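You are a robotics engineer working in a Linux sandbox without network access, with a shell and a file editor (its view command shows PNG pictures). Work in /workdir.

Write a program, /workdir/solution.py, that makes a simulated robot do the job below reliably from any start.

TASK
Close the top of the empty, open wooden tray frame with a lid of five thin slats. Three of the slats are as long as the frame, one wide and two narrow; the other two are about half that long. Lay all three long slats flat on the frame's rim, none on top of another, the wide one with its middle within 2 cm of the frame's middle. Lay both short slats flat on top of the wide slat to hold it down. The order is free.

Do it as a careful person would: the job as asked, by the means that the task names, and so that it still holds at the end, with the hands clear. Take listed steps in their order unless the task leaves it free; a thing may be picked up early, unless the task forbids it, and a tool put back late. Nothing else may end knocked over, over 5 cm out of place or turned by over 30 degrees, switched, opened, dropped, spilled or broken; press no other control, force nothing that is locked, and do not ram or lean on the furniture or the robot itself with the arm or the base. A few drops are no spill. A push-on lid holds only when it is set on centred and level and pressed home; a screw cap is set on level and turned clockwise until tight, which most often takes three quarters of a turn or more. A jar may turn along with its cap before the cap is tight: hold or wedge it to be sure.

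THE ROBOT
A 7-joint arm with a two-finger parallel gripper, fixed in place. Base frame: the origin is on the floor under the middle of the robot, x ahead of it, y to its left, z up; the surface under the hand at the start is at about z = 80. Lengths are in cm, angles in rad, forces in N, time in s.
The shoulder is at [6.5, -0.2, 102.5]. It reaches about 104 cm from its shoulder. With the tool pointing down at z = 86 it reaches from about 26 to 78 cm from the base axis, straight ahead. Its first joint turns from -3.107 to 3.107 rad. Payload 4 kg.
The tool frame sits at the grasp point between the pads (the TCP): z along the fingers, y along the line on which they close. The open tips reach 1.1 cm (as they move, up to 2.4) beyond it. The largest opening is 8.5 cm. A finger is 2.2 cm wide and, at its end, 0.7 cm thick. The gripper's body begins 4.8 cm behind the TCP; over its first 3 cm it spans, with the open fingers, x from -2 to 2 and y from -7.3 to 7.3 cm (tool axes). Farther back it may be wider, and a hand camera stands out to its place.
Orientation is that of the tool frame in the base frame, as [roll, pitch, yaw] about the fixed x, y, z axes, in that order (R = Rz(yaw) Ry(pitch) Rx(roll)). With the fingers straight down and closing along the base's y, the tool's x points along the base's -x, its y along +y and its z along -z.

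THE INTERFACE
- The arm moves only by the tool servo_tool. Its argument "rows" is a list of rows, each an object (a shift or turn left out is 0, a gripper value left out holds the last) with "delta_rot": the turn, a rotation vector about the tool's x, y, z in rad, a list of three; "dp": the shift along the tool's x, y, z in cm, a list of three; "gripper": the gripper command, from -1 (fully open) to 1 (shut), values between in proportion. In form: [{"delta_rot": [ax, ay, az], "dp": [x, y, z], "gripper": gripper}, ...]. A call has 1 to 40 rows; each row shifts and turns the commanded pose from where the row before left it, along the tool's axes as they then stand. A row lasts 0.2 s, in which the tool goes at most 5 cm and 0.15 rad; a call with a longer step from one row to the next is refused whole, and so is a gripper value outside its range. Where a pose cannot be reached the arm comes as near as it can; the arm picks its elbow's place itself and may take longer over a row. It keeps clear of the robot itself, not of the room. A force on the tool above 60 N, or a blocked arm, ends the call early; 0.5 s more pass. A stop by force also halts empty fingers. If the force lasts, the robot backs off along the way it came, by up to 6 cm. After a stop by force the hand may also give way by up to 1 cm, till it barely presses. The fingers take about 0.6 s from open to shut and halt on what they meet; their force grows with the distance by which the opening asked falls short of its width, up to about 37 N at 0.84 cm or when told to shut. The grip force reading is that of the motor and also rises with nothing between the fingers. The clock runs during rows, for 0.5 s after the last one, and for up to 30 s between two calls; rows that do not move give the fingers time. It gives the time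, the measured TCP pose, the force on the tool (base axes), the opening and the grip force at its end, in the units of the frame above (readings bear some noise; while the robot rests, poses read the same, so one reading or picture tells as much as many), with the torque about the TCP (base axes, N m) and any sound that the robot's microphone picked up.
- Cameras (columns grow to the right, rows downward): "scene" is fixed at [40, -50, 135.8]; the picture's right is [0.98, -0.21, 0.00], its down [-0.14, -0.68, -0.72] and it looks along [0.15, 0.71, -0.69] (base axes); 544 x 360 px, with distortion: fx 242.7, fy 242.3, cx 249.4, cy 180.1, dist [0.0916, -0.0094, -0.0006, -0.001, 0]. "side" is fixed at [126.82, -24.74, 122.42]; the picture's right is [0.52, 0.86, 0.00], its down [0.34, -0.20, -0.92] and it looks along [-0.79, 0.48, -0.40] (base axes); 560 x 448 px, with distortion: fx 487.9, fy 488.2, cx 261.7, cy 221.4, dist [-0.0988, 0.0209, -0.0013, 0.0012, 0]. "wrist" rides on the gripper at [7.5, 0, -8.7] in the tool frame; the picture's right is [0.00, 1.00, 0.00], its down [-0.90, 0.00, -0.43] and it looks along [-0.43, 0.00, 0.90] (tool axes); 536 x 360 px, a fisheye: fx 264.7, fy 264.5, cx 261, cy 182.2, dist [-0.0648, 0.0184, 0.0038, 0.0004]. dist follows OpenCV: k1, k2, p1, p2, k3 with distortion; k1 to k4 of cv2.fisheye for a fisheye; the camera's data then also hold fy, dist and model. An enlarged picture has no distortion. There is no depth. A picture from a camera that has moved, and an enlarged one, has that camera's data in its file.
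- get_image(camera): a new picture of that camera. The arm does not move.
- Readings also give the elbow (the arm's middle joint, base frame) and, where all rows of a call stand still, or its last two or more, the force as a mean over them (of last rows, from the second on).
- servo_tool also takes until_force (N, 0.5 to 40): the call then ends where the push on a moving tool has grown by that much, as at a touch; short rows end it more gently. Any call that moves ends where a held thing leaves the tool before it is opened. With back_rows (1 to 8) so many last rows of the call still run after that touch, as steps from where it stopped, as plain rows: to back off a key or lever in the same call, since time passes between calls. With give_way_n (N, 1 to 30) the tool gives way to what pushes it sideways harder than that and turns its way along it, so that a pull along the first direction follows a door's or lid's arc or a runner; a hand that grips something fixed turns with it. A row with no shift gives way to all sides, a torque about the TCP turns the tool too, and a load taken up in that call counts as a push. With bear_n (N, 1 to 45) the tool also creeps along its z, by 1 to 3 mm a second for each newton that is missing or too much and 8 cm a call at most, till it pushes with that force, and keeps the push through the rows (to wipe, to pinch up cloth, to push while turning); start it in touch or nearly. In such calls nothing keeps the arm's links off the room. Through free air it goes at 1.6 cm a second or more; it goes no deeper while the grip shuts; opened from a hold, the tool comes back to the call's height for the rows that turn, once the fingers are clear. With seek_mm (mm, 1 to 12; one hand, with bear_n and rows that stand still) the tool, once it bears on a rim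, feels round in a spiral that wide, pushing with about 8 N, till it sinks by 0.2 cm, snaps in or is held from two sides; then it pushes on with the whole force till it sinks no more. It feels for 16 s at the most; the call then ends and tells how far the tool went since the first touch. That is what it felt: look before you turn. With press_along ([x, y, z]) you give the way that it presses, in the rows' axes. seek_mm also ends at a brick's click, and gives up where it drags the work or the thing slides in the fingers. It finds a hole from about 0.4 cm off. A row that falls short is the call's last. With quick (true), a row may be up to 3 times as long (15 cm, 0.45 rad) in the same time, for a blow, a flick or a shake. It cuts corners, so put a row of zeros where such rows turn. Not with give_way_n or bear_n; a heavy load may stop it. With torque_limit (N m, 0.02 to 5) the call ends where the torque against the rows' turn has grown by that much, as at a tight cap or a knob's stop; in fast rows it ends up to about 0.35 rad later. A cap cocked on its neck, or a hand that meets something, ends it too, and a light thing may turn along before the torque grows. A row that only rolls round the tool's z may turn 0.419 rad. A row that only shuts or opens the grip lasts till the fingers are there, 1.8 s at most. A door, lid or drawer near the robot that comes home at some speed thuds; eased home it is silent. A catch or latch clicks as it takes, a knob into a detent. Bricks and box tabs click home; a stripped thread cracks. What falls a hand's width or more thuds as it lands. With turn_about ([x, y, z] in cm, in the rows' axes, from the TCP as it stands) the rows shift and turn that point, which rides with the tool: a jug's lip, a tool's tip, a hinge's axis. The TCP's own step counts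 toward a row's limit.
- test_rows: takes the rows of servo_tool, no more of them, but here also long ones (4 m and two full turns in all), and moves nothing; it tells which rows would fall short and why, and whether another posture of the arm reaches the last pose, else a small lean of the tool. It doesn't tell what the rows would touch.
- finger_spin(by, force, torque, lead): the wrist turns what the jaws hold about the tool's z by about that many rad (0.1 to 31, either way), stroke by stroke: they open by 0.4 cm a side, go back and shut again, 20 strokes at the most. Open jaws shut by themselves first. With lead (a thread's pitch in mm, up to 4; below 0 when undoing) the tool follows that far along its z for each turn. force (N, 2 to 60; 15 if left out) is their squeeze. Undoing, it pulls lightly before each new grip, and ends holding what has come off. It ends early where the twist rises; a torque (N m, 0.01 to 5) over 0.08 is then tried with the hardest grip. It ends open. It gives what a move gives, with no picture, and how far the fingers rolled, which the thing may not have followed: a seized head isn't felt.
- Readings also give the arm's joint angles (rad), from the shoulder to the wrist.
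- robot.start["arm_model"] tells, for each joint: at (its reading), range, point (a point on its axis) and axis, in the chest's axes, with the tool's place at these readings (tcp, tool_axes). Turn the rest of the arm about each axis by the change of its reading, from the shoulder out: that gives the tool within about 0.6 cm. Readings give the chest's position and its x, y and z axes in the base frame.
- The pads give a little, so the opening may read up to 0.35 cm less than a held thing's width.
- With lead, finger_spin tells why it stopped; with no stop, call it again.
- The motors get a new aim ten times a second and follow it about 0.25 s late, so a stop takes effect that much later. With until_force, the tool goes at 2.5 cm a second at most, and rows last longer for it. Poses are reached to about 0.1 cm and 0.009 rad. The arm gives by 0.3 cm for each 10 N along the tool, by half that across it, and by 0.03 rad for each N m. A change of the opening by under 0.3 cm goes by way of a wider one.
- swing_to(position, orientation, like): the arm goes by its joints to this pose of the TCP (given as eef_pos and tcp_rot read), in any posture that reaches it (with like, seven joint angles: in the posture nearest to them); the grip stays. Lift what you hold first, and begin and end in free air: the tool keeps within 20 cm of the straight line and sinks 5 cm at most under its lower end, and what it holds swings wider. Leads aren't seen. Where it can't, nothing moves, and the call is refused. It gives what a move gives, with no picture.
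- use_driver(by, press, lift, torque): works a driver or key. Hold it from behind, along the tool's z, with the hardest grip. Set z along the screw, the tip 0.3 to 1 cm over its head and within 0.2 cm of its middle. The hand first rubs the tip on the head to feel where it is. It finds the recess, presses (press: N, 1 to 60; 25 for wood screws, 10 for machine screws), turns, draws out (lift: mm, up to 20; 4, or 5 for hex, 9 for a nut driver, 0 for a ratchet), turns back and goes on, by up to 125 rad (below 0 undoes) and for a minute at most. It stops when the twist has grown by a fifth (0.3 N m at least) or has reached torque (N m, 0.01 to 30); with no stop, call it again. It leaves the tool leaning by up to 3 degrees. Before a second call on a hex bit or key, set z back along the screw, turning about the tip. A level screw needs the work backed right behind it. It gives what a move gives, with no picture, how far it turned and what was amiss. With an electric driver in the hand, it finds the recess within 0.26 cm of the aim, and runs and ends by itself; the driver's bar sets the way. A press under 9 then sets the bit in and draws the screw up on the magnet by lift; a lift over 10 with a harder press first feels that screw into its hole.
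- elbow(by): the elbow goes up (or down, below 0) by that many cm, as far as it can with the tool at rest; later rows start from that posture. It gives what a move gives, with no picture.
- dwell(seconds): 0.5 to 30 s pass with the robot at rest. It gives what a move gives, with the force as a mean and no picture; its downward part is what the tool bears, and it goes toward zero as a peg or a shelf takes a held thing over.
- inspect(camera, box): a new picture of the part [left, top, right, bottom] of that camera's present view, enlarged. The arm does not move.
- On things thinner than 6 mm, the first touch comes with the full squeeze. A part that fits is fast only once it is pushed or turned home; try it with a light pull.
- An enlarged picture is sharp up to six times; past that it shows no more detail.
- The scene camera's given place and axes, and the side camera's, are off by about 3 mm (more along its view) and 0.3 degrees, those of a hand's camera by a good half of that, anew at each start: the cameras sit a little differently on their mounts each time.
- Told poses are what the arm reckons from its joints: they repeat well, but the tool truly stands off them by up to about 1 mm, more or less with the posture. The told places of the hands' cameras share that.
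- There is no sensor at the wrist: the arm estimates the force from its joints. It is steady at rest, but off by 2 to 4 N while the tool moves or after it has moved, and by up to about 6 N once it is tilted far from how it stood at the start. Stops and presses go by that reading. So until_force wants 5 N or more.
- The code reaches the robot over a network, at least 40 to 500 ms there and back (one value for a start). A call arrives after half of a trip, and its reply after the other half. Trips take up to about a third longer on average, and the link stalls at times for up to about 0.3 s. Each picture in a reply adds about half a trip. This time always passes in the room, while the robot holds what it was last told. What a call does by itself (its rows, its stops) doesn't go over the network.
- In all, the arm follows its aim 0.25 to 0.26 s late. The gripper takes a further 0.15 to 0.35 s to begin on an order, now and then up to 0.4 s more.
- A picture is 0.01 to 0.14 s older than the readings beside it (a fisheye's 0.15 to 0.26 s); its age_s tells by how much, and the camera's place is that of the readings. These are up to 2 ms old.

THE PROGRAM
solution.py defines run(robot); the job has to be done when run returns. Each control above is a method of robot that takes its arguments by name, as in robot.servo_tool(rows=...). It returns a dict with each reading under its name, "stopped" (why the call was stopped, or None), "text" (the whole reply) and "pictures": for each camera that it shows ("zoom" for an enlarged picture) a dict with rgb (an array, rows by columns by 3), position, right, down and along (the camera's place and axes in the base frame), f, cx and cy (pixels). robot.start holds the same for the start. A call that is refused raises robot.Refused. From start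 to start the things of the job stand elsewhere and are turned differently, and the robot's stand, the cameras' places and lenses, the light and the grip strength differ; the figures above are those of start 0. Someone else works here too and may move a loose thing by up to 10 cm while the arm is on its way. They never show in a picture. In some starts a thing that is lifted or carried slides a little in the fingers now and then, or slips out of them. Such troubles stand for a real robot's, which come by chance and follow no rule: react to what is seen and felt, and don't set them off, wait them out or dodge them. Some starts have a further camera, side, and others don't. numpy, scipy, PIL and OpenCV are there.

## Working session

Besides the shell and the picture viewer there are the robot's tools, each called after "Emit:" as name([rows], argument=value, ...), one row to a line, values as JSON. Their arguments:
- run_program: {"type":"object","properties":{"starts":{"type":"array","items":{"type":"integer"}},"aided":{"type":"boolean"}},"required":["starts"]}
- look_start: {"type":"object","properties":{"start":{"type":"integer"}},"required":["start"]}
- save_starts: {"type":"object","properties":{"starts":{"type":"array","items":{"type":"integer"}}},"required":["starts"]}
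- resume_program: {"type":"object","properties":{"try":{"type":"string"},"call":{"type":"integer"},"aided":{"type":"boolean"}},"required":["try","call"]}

Start 0 reads:
time_s: 0.0
eef_pos: [17.67, 42.46, 100.2]
tcp_rot: [3.142, 0.0, -3.141]
wrist_force: [0.0, 0.0, 0.0]
torque: [0.0, 0.0, 0.0]
width: 8.51
finger_force: 0.1
joint angles: [1.241, 0.356, -0.084, 1.567, 0.031, 1.218, 1.812]
elbow: [11.22, 13.58, 141.9]
chest position: [0.0, 0.0, 102.49]
chest axes: [[1.0, 0.0, 0.0], [0.0, 1.0, 0.0], [0.0, 0.0, 1.0]]
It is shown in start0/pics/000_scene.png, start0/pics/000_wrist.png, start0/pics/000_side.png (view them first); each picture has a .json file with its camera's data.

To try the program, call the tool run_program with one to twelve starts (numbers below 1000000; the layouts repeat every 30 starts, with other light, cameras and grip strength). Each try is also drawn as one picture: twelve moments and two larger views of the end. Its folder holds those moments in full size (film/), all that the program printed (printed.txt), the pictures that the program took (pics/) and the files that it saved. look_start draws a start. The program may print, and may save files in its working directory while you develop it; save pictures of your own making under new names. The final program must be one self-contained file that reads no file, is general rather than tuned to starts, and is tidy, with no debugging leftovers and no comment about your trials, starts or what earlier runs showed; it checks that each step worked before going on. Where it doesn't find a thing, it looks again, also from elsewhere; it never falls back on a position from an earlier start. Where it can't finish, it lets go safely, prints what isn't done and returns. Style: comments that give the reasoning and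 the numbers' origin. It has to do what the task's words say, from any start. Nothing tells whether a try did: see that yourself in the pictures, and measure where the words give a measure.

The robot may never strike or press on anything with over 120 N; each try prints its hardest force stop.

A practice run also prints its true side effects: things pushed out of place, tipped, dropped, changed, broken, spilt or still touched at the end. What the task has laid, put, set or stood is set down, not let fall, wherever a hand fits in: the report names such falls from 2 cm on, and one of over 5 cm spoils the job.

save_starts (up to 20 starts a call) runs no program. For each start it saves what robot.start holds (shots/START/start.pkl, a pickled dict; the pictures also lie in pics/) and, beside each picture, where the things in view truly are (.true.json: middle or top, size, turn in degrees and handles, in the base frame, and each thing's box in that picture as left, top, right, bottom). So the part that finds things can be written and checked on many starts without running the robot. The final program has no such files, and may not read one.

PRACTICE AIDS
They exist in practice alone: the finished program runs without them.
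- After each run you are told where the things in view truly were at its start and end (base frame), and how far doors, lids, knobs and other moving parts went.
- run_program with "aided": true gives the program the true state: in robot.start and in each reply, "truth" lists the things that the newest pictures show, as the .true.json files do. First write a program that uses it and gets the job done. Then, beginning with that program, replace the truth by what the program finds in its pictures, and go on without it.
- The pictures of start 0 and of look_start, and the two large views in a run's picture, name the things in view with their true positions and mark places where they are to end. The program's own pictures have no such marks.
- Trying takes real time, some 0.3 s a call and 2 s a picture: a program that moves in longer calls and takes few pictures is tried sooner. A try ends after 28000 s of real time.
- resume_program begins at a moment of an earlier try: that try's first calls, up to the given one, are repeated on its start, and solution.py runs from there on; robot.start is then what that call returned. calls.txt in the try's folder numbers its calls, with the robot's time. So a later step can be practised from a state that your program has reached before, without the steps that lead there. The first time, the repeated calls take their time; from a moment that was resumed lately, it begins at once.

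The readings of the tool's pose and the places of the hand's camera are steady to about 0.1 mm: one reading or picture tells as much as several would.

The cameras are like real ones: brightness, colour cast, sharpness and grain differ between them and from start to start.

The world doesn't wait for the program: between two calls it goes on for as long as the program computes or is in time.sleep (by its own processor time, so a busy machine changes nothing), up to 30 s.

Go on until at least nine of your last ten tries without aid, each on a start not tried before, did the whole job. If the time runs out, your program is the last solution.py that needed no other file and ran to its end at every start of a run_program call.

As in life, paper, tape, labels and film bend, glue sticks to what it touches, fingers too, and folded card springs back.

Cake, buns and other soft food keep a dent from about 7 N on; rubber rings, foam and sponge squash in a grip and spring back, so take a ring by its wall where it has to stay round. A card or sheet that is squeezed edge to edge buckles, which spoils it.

```bash
cd /workdir; ls -laR . | head -50; cat start0/pics/*.json; nproc; free -g; python3 -c "import cv2, scipy, numpy; print(cv2.__version__, scipy.__version__, numpy.__version__)"
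```

```text
.:
total 16
drwxr-xr-x  4 agent agent 4096 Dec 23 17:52 .
drwxr-xr-x 22 root  root  4096 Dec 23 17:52 ..
drwxr-xr-x  2 agent agent 4096 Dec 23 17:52 pics
drwxr-xr-x  3 agent agent 4096 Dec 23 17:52 start0

./pics:
total 8
drwxr-xr-x 2 agent agent 4096 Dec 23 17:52 .
drwxr-xr-x 4 agent agent 4096 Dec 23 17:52 ..

./start0:
total 12
drwxr-xr-x 3 agent agent 4096 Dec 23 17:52 .
drwxr-xr-x 4 agent agent 4096 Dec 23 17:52 ..
drwxr-xr-x 2 agent agent 4096 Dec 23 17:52 pics

./start0/pics:
total 1032
drwxr-xr-x 2 agent agent   4096 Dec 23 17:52 .
drwxr-xr-x 3 agent agent   4096 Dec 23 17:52 ..
-rw-r--r-- 1 agent agent    272 Jan  1  1970 000_scene.json
-rw-r--r-- 1 agent agent 309409 Jan  1  1970 000_scene.png
-rw-r--r-- 1 agent agent    276 Jan  1  1970 000_side.json
-rw-r--r-- 1 agent agent 381838 Jan  1  1970 000_side.png
-rw-r--r-- 1 agent agent    265 Jan  1  1970 000_wrist.json
-rw-r--r-- 1 agent agent 339076 Jan  1  1970 000_wrist.png
{"position": [40.0, -50.0, 135.8], "right": [0.9781, -0.2083, 0.0], "down": [-0.1442, -0.6768, -0.722], "along": [0.1504, 0.7061, -0.6919], "f": 242.7, "cx": 249.4, "cy": 180.1, "fy": 242.3, "dist": [0.0916, -0.0094, -0.0006, -0.001, 0], "model": "radial", "age_s": 0.054}{"position": [126.82, -24.74, 122.42], "right": [0.5174, 0.8557, 0.0], "down": [0.3387, -0.2048, -0.9183], "along": [-0.7858, 0.4752, -0.3958], "f": 487.9, "cx": 261.7, "cy": 221.4, "fy": 488.2, "dist": [-0.0988, 0.0209, -0.0013, 0.0012, 0], "model": "radial", "age_s": 0.088}{"position": [10.18, 42.44, 108.94], "right": [0.0005, 1.0, 0.0], "down": [0.903, -0.0005, 0.4296], "along": [0.4296, -0.0002, -0.903], "f": 264.7, "cx": 261.0, "cy": 182.2, "fy": 264.5, "dist": [-0.0648, 0.0184, 0.0038, 0.0004], "model": "fisheye", "age_s": 0.248}2
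               total        used        free      shared  buff/cache   available
Mem:               3           0           3           0           0           3
Swap:              0           0           0
4.12.0 1.16.1 2.3.5
```

View /workdir/start0/pics/000_scene.png

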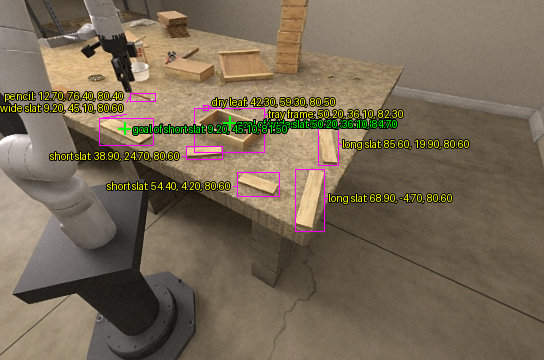

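View /workdir/start0/pics/000_wrist.png

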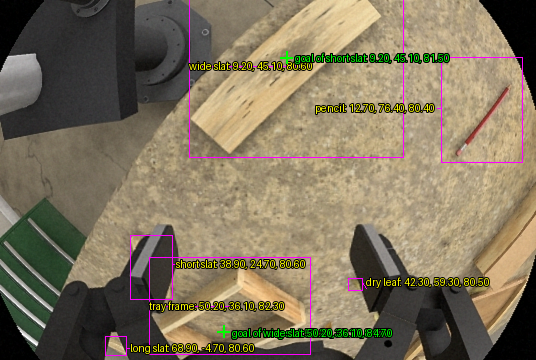

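View /workdir/start0/pics/000_side.png

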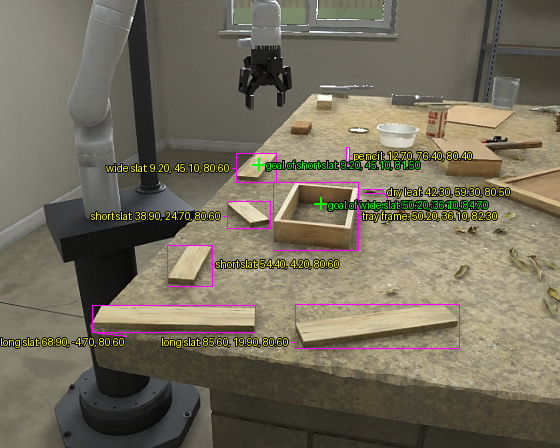

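Emit:
save_starts(starts=[0,1,2,3,4,5,6,7,8,9,10,11,12,13,14,15,16,17,18,19])

```text
shots/0: start.pkl, pics/000_scene.true.json, pics/000_wrist.true.json, pics/000_side.true.json
shots/1: start.pkl, pics/000_scene.true.json, pics/000_wrist.true.json, pics/000_side.true.json
shots/2: start.pkl, pics/000_scene.true.json, pics/000_wrist.true.json, pics/000_side.true.json
shots/3: start.pkl, pics/000_scene.true.json, pics/000_wrist.true.json, pics/000_side.true.json
shots/4: start.pkl, pics/000_scene.true.json, pics/000_wrist.true.json, pics/000_side.true.json
shots/5: start.pkl, pics/000_scene.true.json, pics/000_wrist.true.json, pics/000_side.true.json
shots/6: start.pkl, pics/000_scene.true.json, pics/000_wrist.true.json, pics/000_side.true.json
shots/7: start.pkl, pics/000_scene.true.json, pics/000_wrist.true.json, pics/000_side.true.json
shots/8: start.pkl, pics/000_scene.true.json, pics/000_wrist.true.json, pics/000_side.true.json
shots/9: start.pkl, pics/000_scene.true.json, pics/000_wrist.true.json, pics/000_side.true.json
shots/10: start.pkl, pics/000_scene.true.json, pics/000_wrist.true.json, pics/000_side.true.json
shots/11: start.pkl, pics/000_scene.true.json, pics/000_wrist.true.json, pics/000_side.true.json
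shots/12: start.pkl, pics/000_scene.true.json, pics/000_wrist.true.json, pics/000_side.true.json
shots/13: start.pkl, pics/000_scene.true.json, pics/000_wrist.true.json, pics/000_side.true.json
shots/14: start.pkl, pics/000_scene.true.json, pics/000_wrist.true.json, pics/000_side.true.json
shots/15: start.pkl, pics/000_scene.true.json, pics/000_wrist.true.json, pics/000_side.true.json
shots/16: start.pkl, pics/000_scene.true.json, pics/000_wrist.true.json, pics/000_side.true.json
shots/17: start.pkl, pics/000_scene.true.json, pics/000_wrist.true.json, pics/000_side.true.json
shots/18: start.pkl, pics/000_scene.true.json, pics/000_wrist.true.json, pics/000_side.true.json
shots/19: start.pkl, pics/000_scene.true.json, pics/000_wrist.true.json, pics/000_side.true.json
```

Emit:
save_starts(starts=[20,21,22,23,24,25,26,27,28,29])

```text
shots/20: start.pkl, pics/000_scene.true.json, pics/000_wrist.true.json, pics/000_side.true.json
shots/21: start.pkl, pics/000_scene.true.json, pics/000_wrist.true.json, pics/000_side.true.json
shots/22: start.pkl, pics/000_scene.true.json, pics/000_wrist.true.json, pics/000_side.true.json
shots/23: start.pkl, pics/000_scene.true.json, pics/000_wrist.true.json, pics/000_side.true.json
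shots/24: start.pkl, pics/000_scene.true.json, pics/000_wrist.true.json, pics/000_side.true.json
shots/25: start.pkl, pics/000_scene.true.json, pics/000_wrist.true.json, pics/000_side.true.json
shots/26: start.pkl, pics/000_scene.true.json, pics/000_wrist.true.json, pics/000_side.true.json
shots/27: start.pkl, pics/000_scene.true.json, pics/000_wrist.true.json, pics/000_side.true.json
shots/28: start.pkl, pics/000_scene.true.json, pics/000_wrist.true.json, pics/000_side.true.json
shots/29: start.pkl, pics/000_scene.true.json, pics/000_wrist.true.json, pics/000_side.true.json
```

```bash
cd /workdir; ls shots/0 shots/0/pics; cat shots/0/pics/000_scene.true.json; echo; python3 -c "
import pickle
d=pickle.load(open('shots/0/start.pkl','rb'))
for k,v in d.items():
    if k=='pictures':
        for c,p in v.items(): print(c,{a:(b if a!='rgb' else b.shape) for a,b in p.items()})
    else: print(k,v)
"
```

```text
shots/0:
pics
start.pkl

shots/0/pics:
000_scene.json
000_scene.png
000_scene.true.json
000_side.json
000_side.png
000_side.true.json
000_wrist.json
000_wrist.png
000_wrist.true.json
{"time_s": 0.0, "things": [{"name": "long slat", "centre": [85.6, 19.9, 80.6], "size": [23.6, 4.6, 1.2], "yaw": -110.0, "tilt": 0, "foot_top_z": [80.0, 81.2], "box": [318, 125, 338, 165]}, {"name": "tray frame", "centre": [50.2, 36.1, 82.3], "size": [23.6, 15.0, 4.6], "yaw": 135.0, "tilt": 0, "foot_top_z": [80.0, 84.6], "box": [194, 108, 264, 152]}, {"name": "long slat", "centre": [68.9, -4.7, 80.6], "size": [23.6, 4.6, 1.2], "yaw": 58.0, "tilt": 0, "foot_top_z": [80.0, 81.2], "box": [295, 169, 324, 231]}, {"name": "wide slat", "centre": [9.2, 45.1, 80.6], "size": [23.6, 6.0, 1.2], "yaw": 135.0, "tilt": 0, "foot_top_z": [80.0, 81.2], "box": [99, 118, 153, 145]}, {"name": "short slat", "centre":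 [54.4, 4.2, 80.6], "size": [12.6, 4.6, 1.2], "yaw": 140.0, "tilt": 0, "foot_top_z": [80.0, 81.2], "box": [237, 172, 279, 196]}, {"name": "short slat", "centre": [38.9, 24.7, 80.6], "size": [12.6, 4.6, 1.2], "yaw": 175.0, "tilt": 0, "foot_top_z": [80.0, 81.2], "box": [186, 146, 222, 159]}, {"name": "dry leaf", "centre": [42.3, 59.3, 80.5], "size": [5.4, 2.4, 1.0], "yaw": 71.0, "tilt": 0, "foot_top_z": [80.0, 81.0], "box": [203, 105, 208, 110]}, {"name": "pencil", "centre": [12.7, 76.4, 80.4], "size": [17.2, 0.8, 0.8], "yaw": 138.0, "tilt": 0, "foot_top_z": [80.0, 80.8], "box": [130, 93, 155, 101]}]}
stopped None
text time_s: 0.0
eef_pos: [17.67, 42.46, 100.2]
tcp_rot: [3.142, 0.0, -3.141]
wrist_force: [0.0, 0.0, 0.0]
torque: [0.0, 0.0, 0.0]
width: 8.51
finger_force: 0.1
joint angles: [1.241, 0.356, -0.084, 1.567, 0.031, 1.218, 1.812]
elbow: [11.22, 13.58, 141.9]
chest position: [0.0, 0.0, 102.49]
chest axes: [[1.0, 0.0, 0.0], [0.0, 1.0, 0.0], [0.0, 0.0, 1.0]]
time_s 0.0
eef_pos [17.67, 42.46, 100.2]
tcp_rot [3.142, 0.0, -3.141]
wrist_force [0.0, 0.0, 0.0]
torque [0.0, 0.0, 0.0]
width 8.51
finger_force 0.1
joint angles [1.241, 0.356, -0.084, 1.567, 0.031, 1.218, 1.812]
elbow [11.22, 13.58, 141.9]
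chest position [0.0, 0.0, 102.49]
chest axes [[1.0, 0.0, 0.0], [0.0, 1.0, 0.0], [0.0, 0.0, 1.0]]
scene {'position': array([ 40. , -50. , 135.8]), 'right': array([ 0.9781, -0.2083,  0.    ]), 'down': array([-0.1442, -0.6768, -0.722 ]), 'along': array([ 0.1504,  0.7061, -0.6919]), 'f': 242.7, 'cx': 249.4, 'cy': 180.1, 'fy': 242.3, 'dist': array([ 0.0916, -0.0094, -0.0006, -0.001 ,  0.    ]), 'model': 'radial', 'age_s': 0.054, 'rgb': (360, 544, 3)}
wrist {'position': array([ 10.18,  42.44, 108.94]), 'right': array([5.e-04, 1.e+00, 0.e+00]), 'down': array([ 9.030e-01, -5.000e-04,  4.296e-01]), 'along': array([ 4.296e-01, -2.000e-04, -9.030e-01]), 'f': 264.7, 'cx': 261.0, 'cy': 182.2, 'fy': 264.5, 'dist': array([-0.0648,  0.0184,  0.0038,  0.0004]), 'model': 'fisheye', 'age_s': 0.248, 'rgb': (360, 536, 3)}
side {'position': array([126.82, -24.74, 122.42]), 'right': array([0.5174, 0.8557, 0.    ]), 'down': array([ 0.3387, -0.2048, -0.9183]), 'along': array([-0.7858,  0.4752, -0.3958]), 'f': 487.9, 'cx': 261.7, 'cy': 221.4, 'fy': 488.2, 'dist': array([-0.0988,  0.0209, -0.0013,  0.0012,  0.    ]), 'model': 'radial', 'age_s': 0.088, 'rgb': (448, 560, 3)}
arm_model {'at': [1.24006, 0.35535, -0.08343, 1.56783, 0.03089, 1.21894, 1.81218], 'range': [[-3.05433, 3.05433], [-2.19911, 2.19911], [-3.05433, 3.05433], [0.03491, 2.53073], [-3.05433, 3.05433], [-2.04204, 2.04204], [-3.05433, 3.05433]], 'point': [[6.0, 0.0, -12.84], [6.51, -0.17, 0.0], [9.49, 6.54, 19.72], [11.25, 13.62, 39.47], [15.32, 32.79, 32.31], [17.68, 42.45, 28.67], [17.67, 42.46, 11.92]], 'axis': [[0.0, 0.0, 1.0], [-0.9458, 0.3247, 0.0], [-0.113, -0.3291, -0.9375], [-0.9679, 0.2497, 0.029], [-0.2249, -0.9116, 0.344], [-0.9709, 0.2395, 0.0001], [-0.0001, -0.0007, 1.0]], 'slides': [False, False, False, False, False, False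, False], 'tcp': [17.67, 42.47, -2.28], 'tool_axes': [[-1.0, 0.0004, -0.0001], [0.0004, 1.0, 0.0007], [0.0001, 0.0007, -1.0]]}
```

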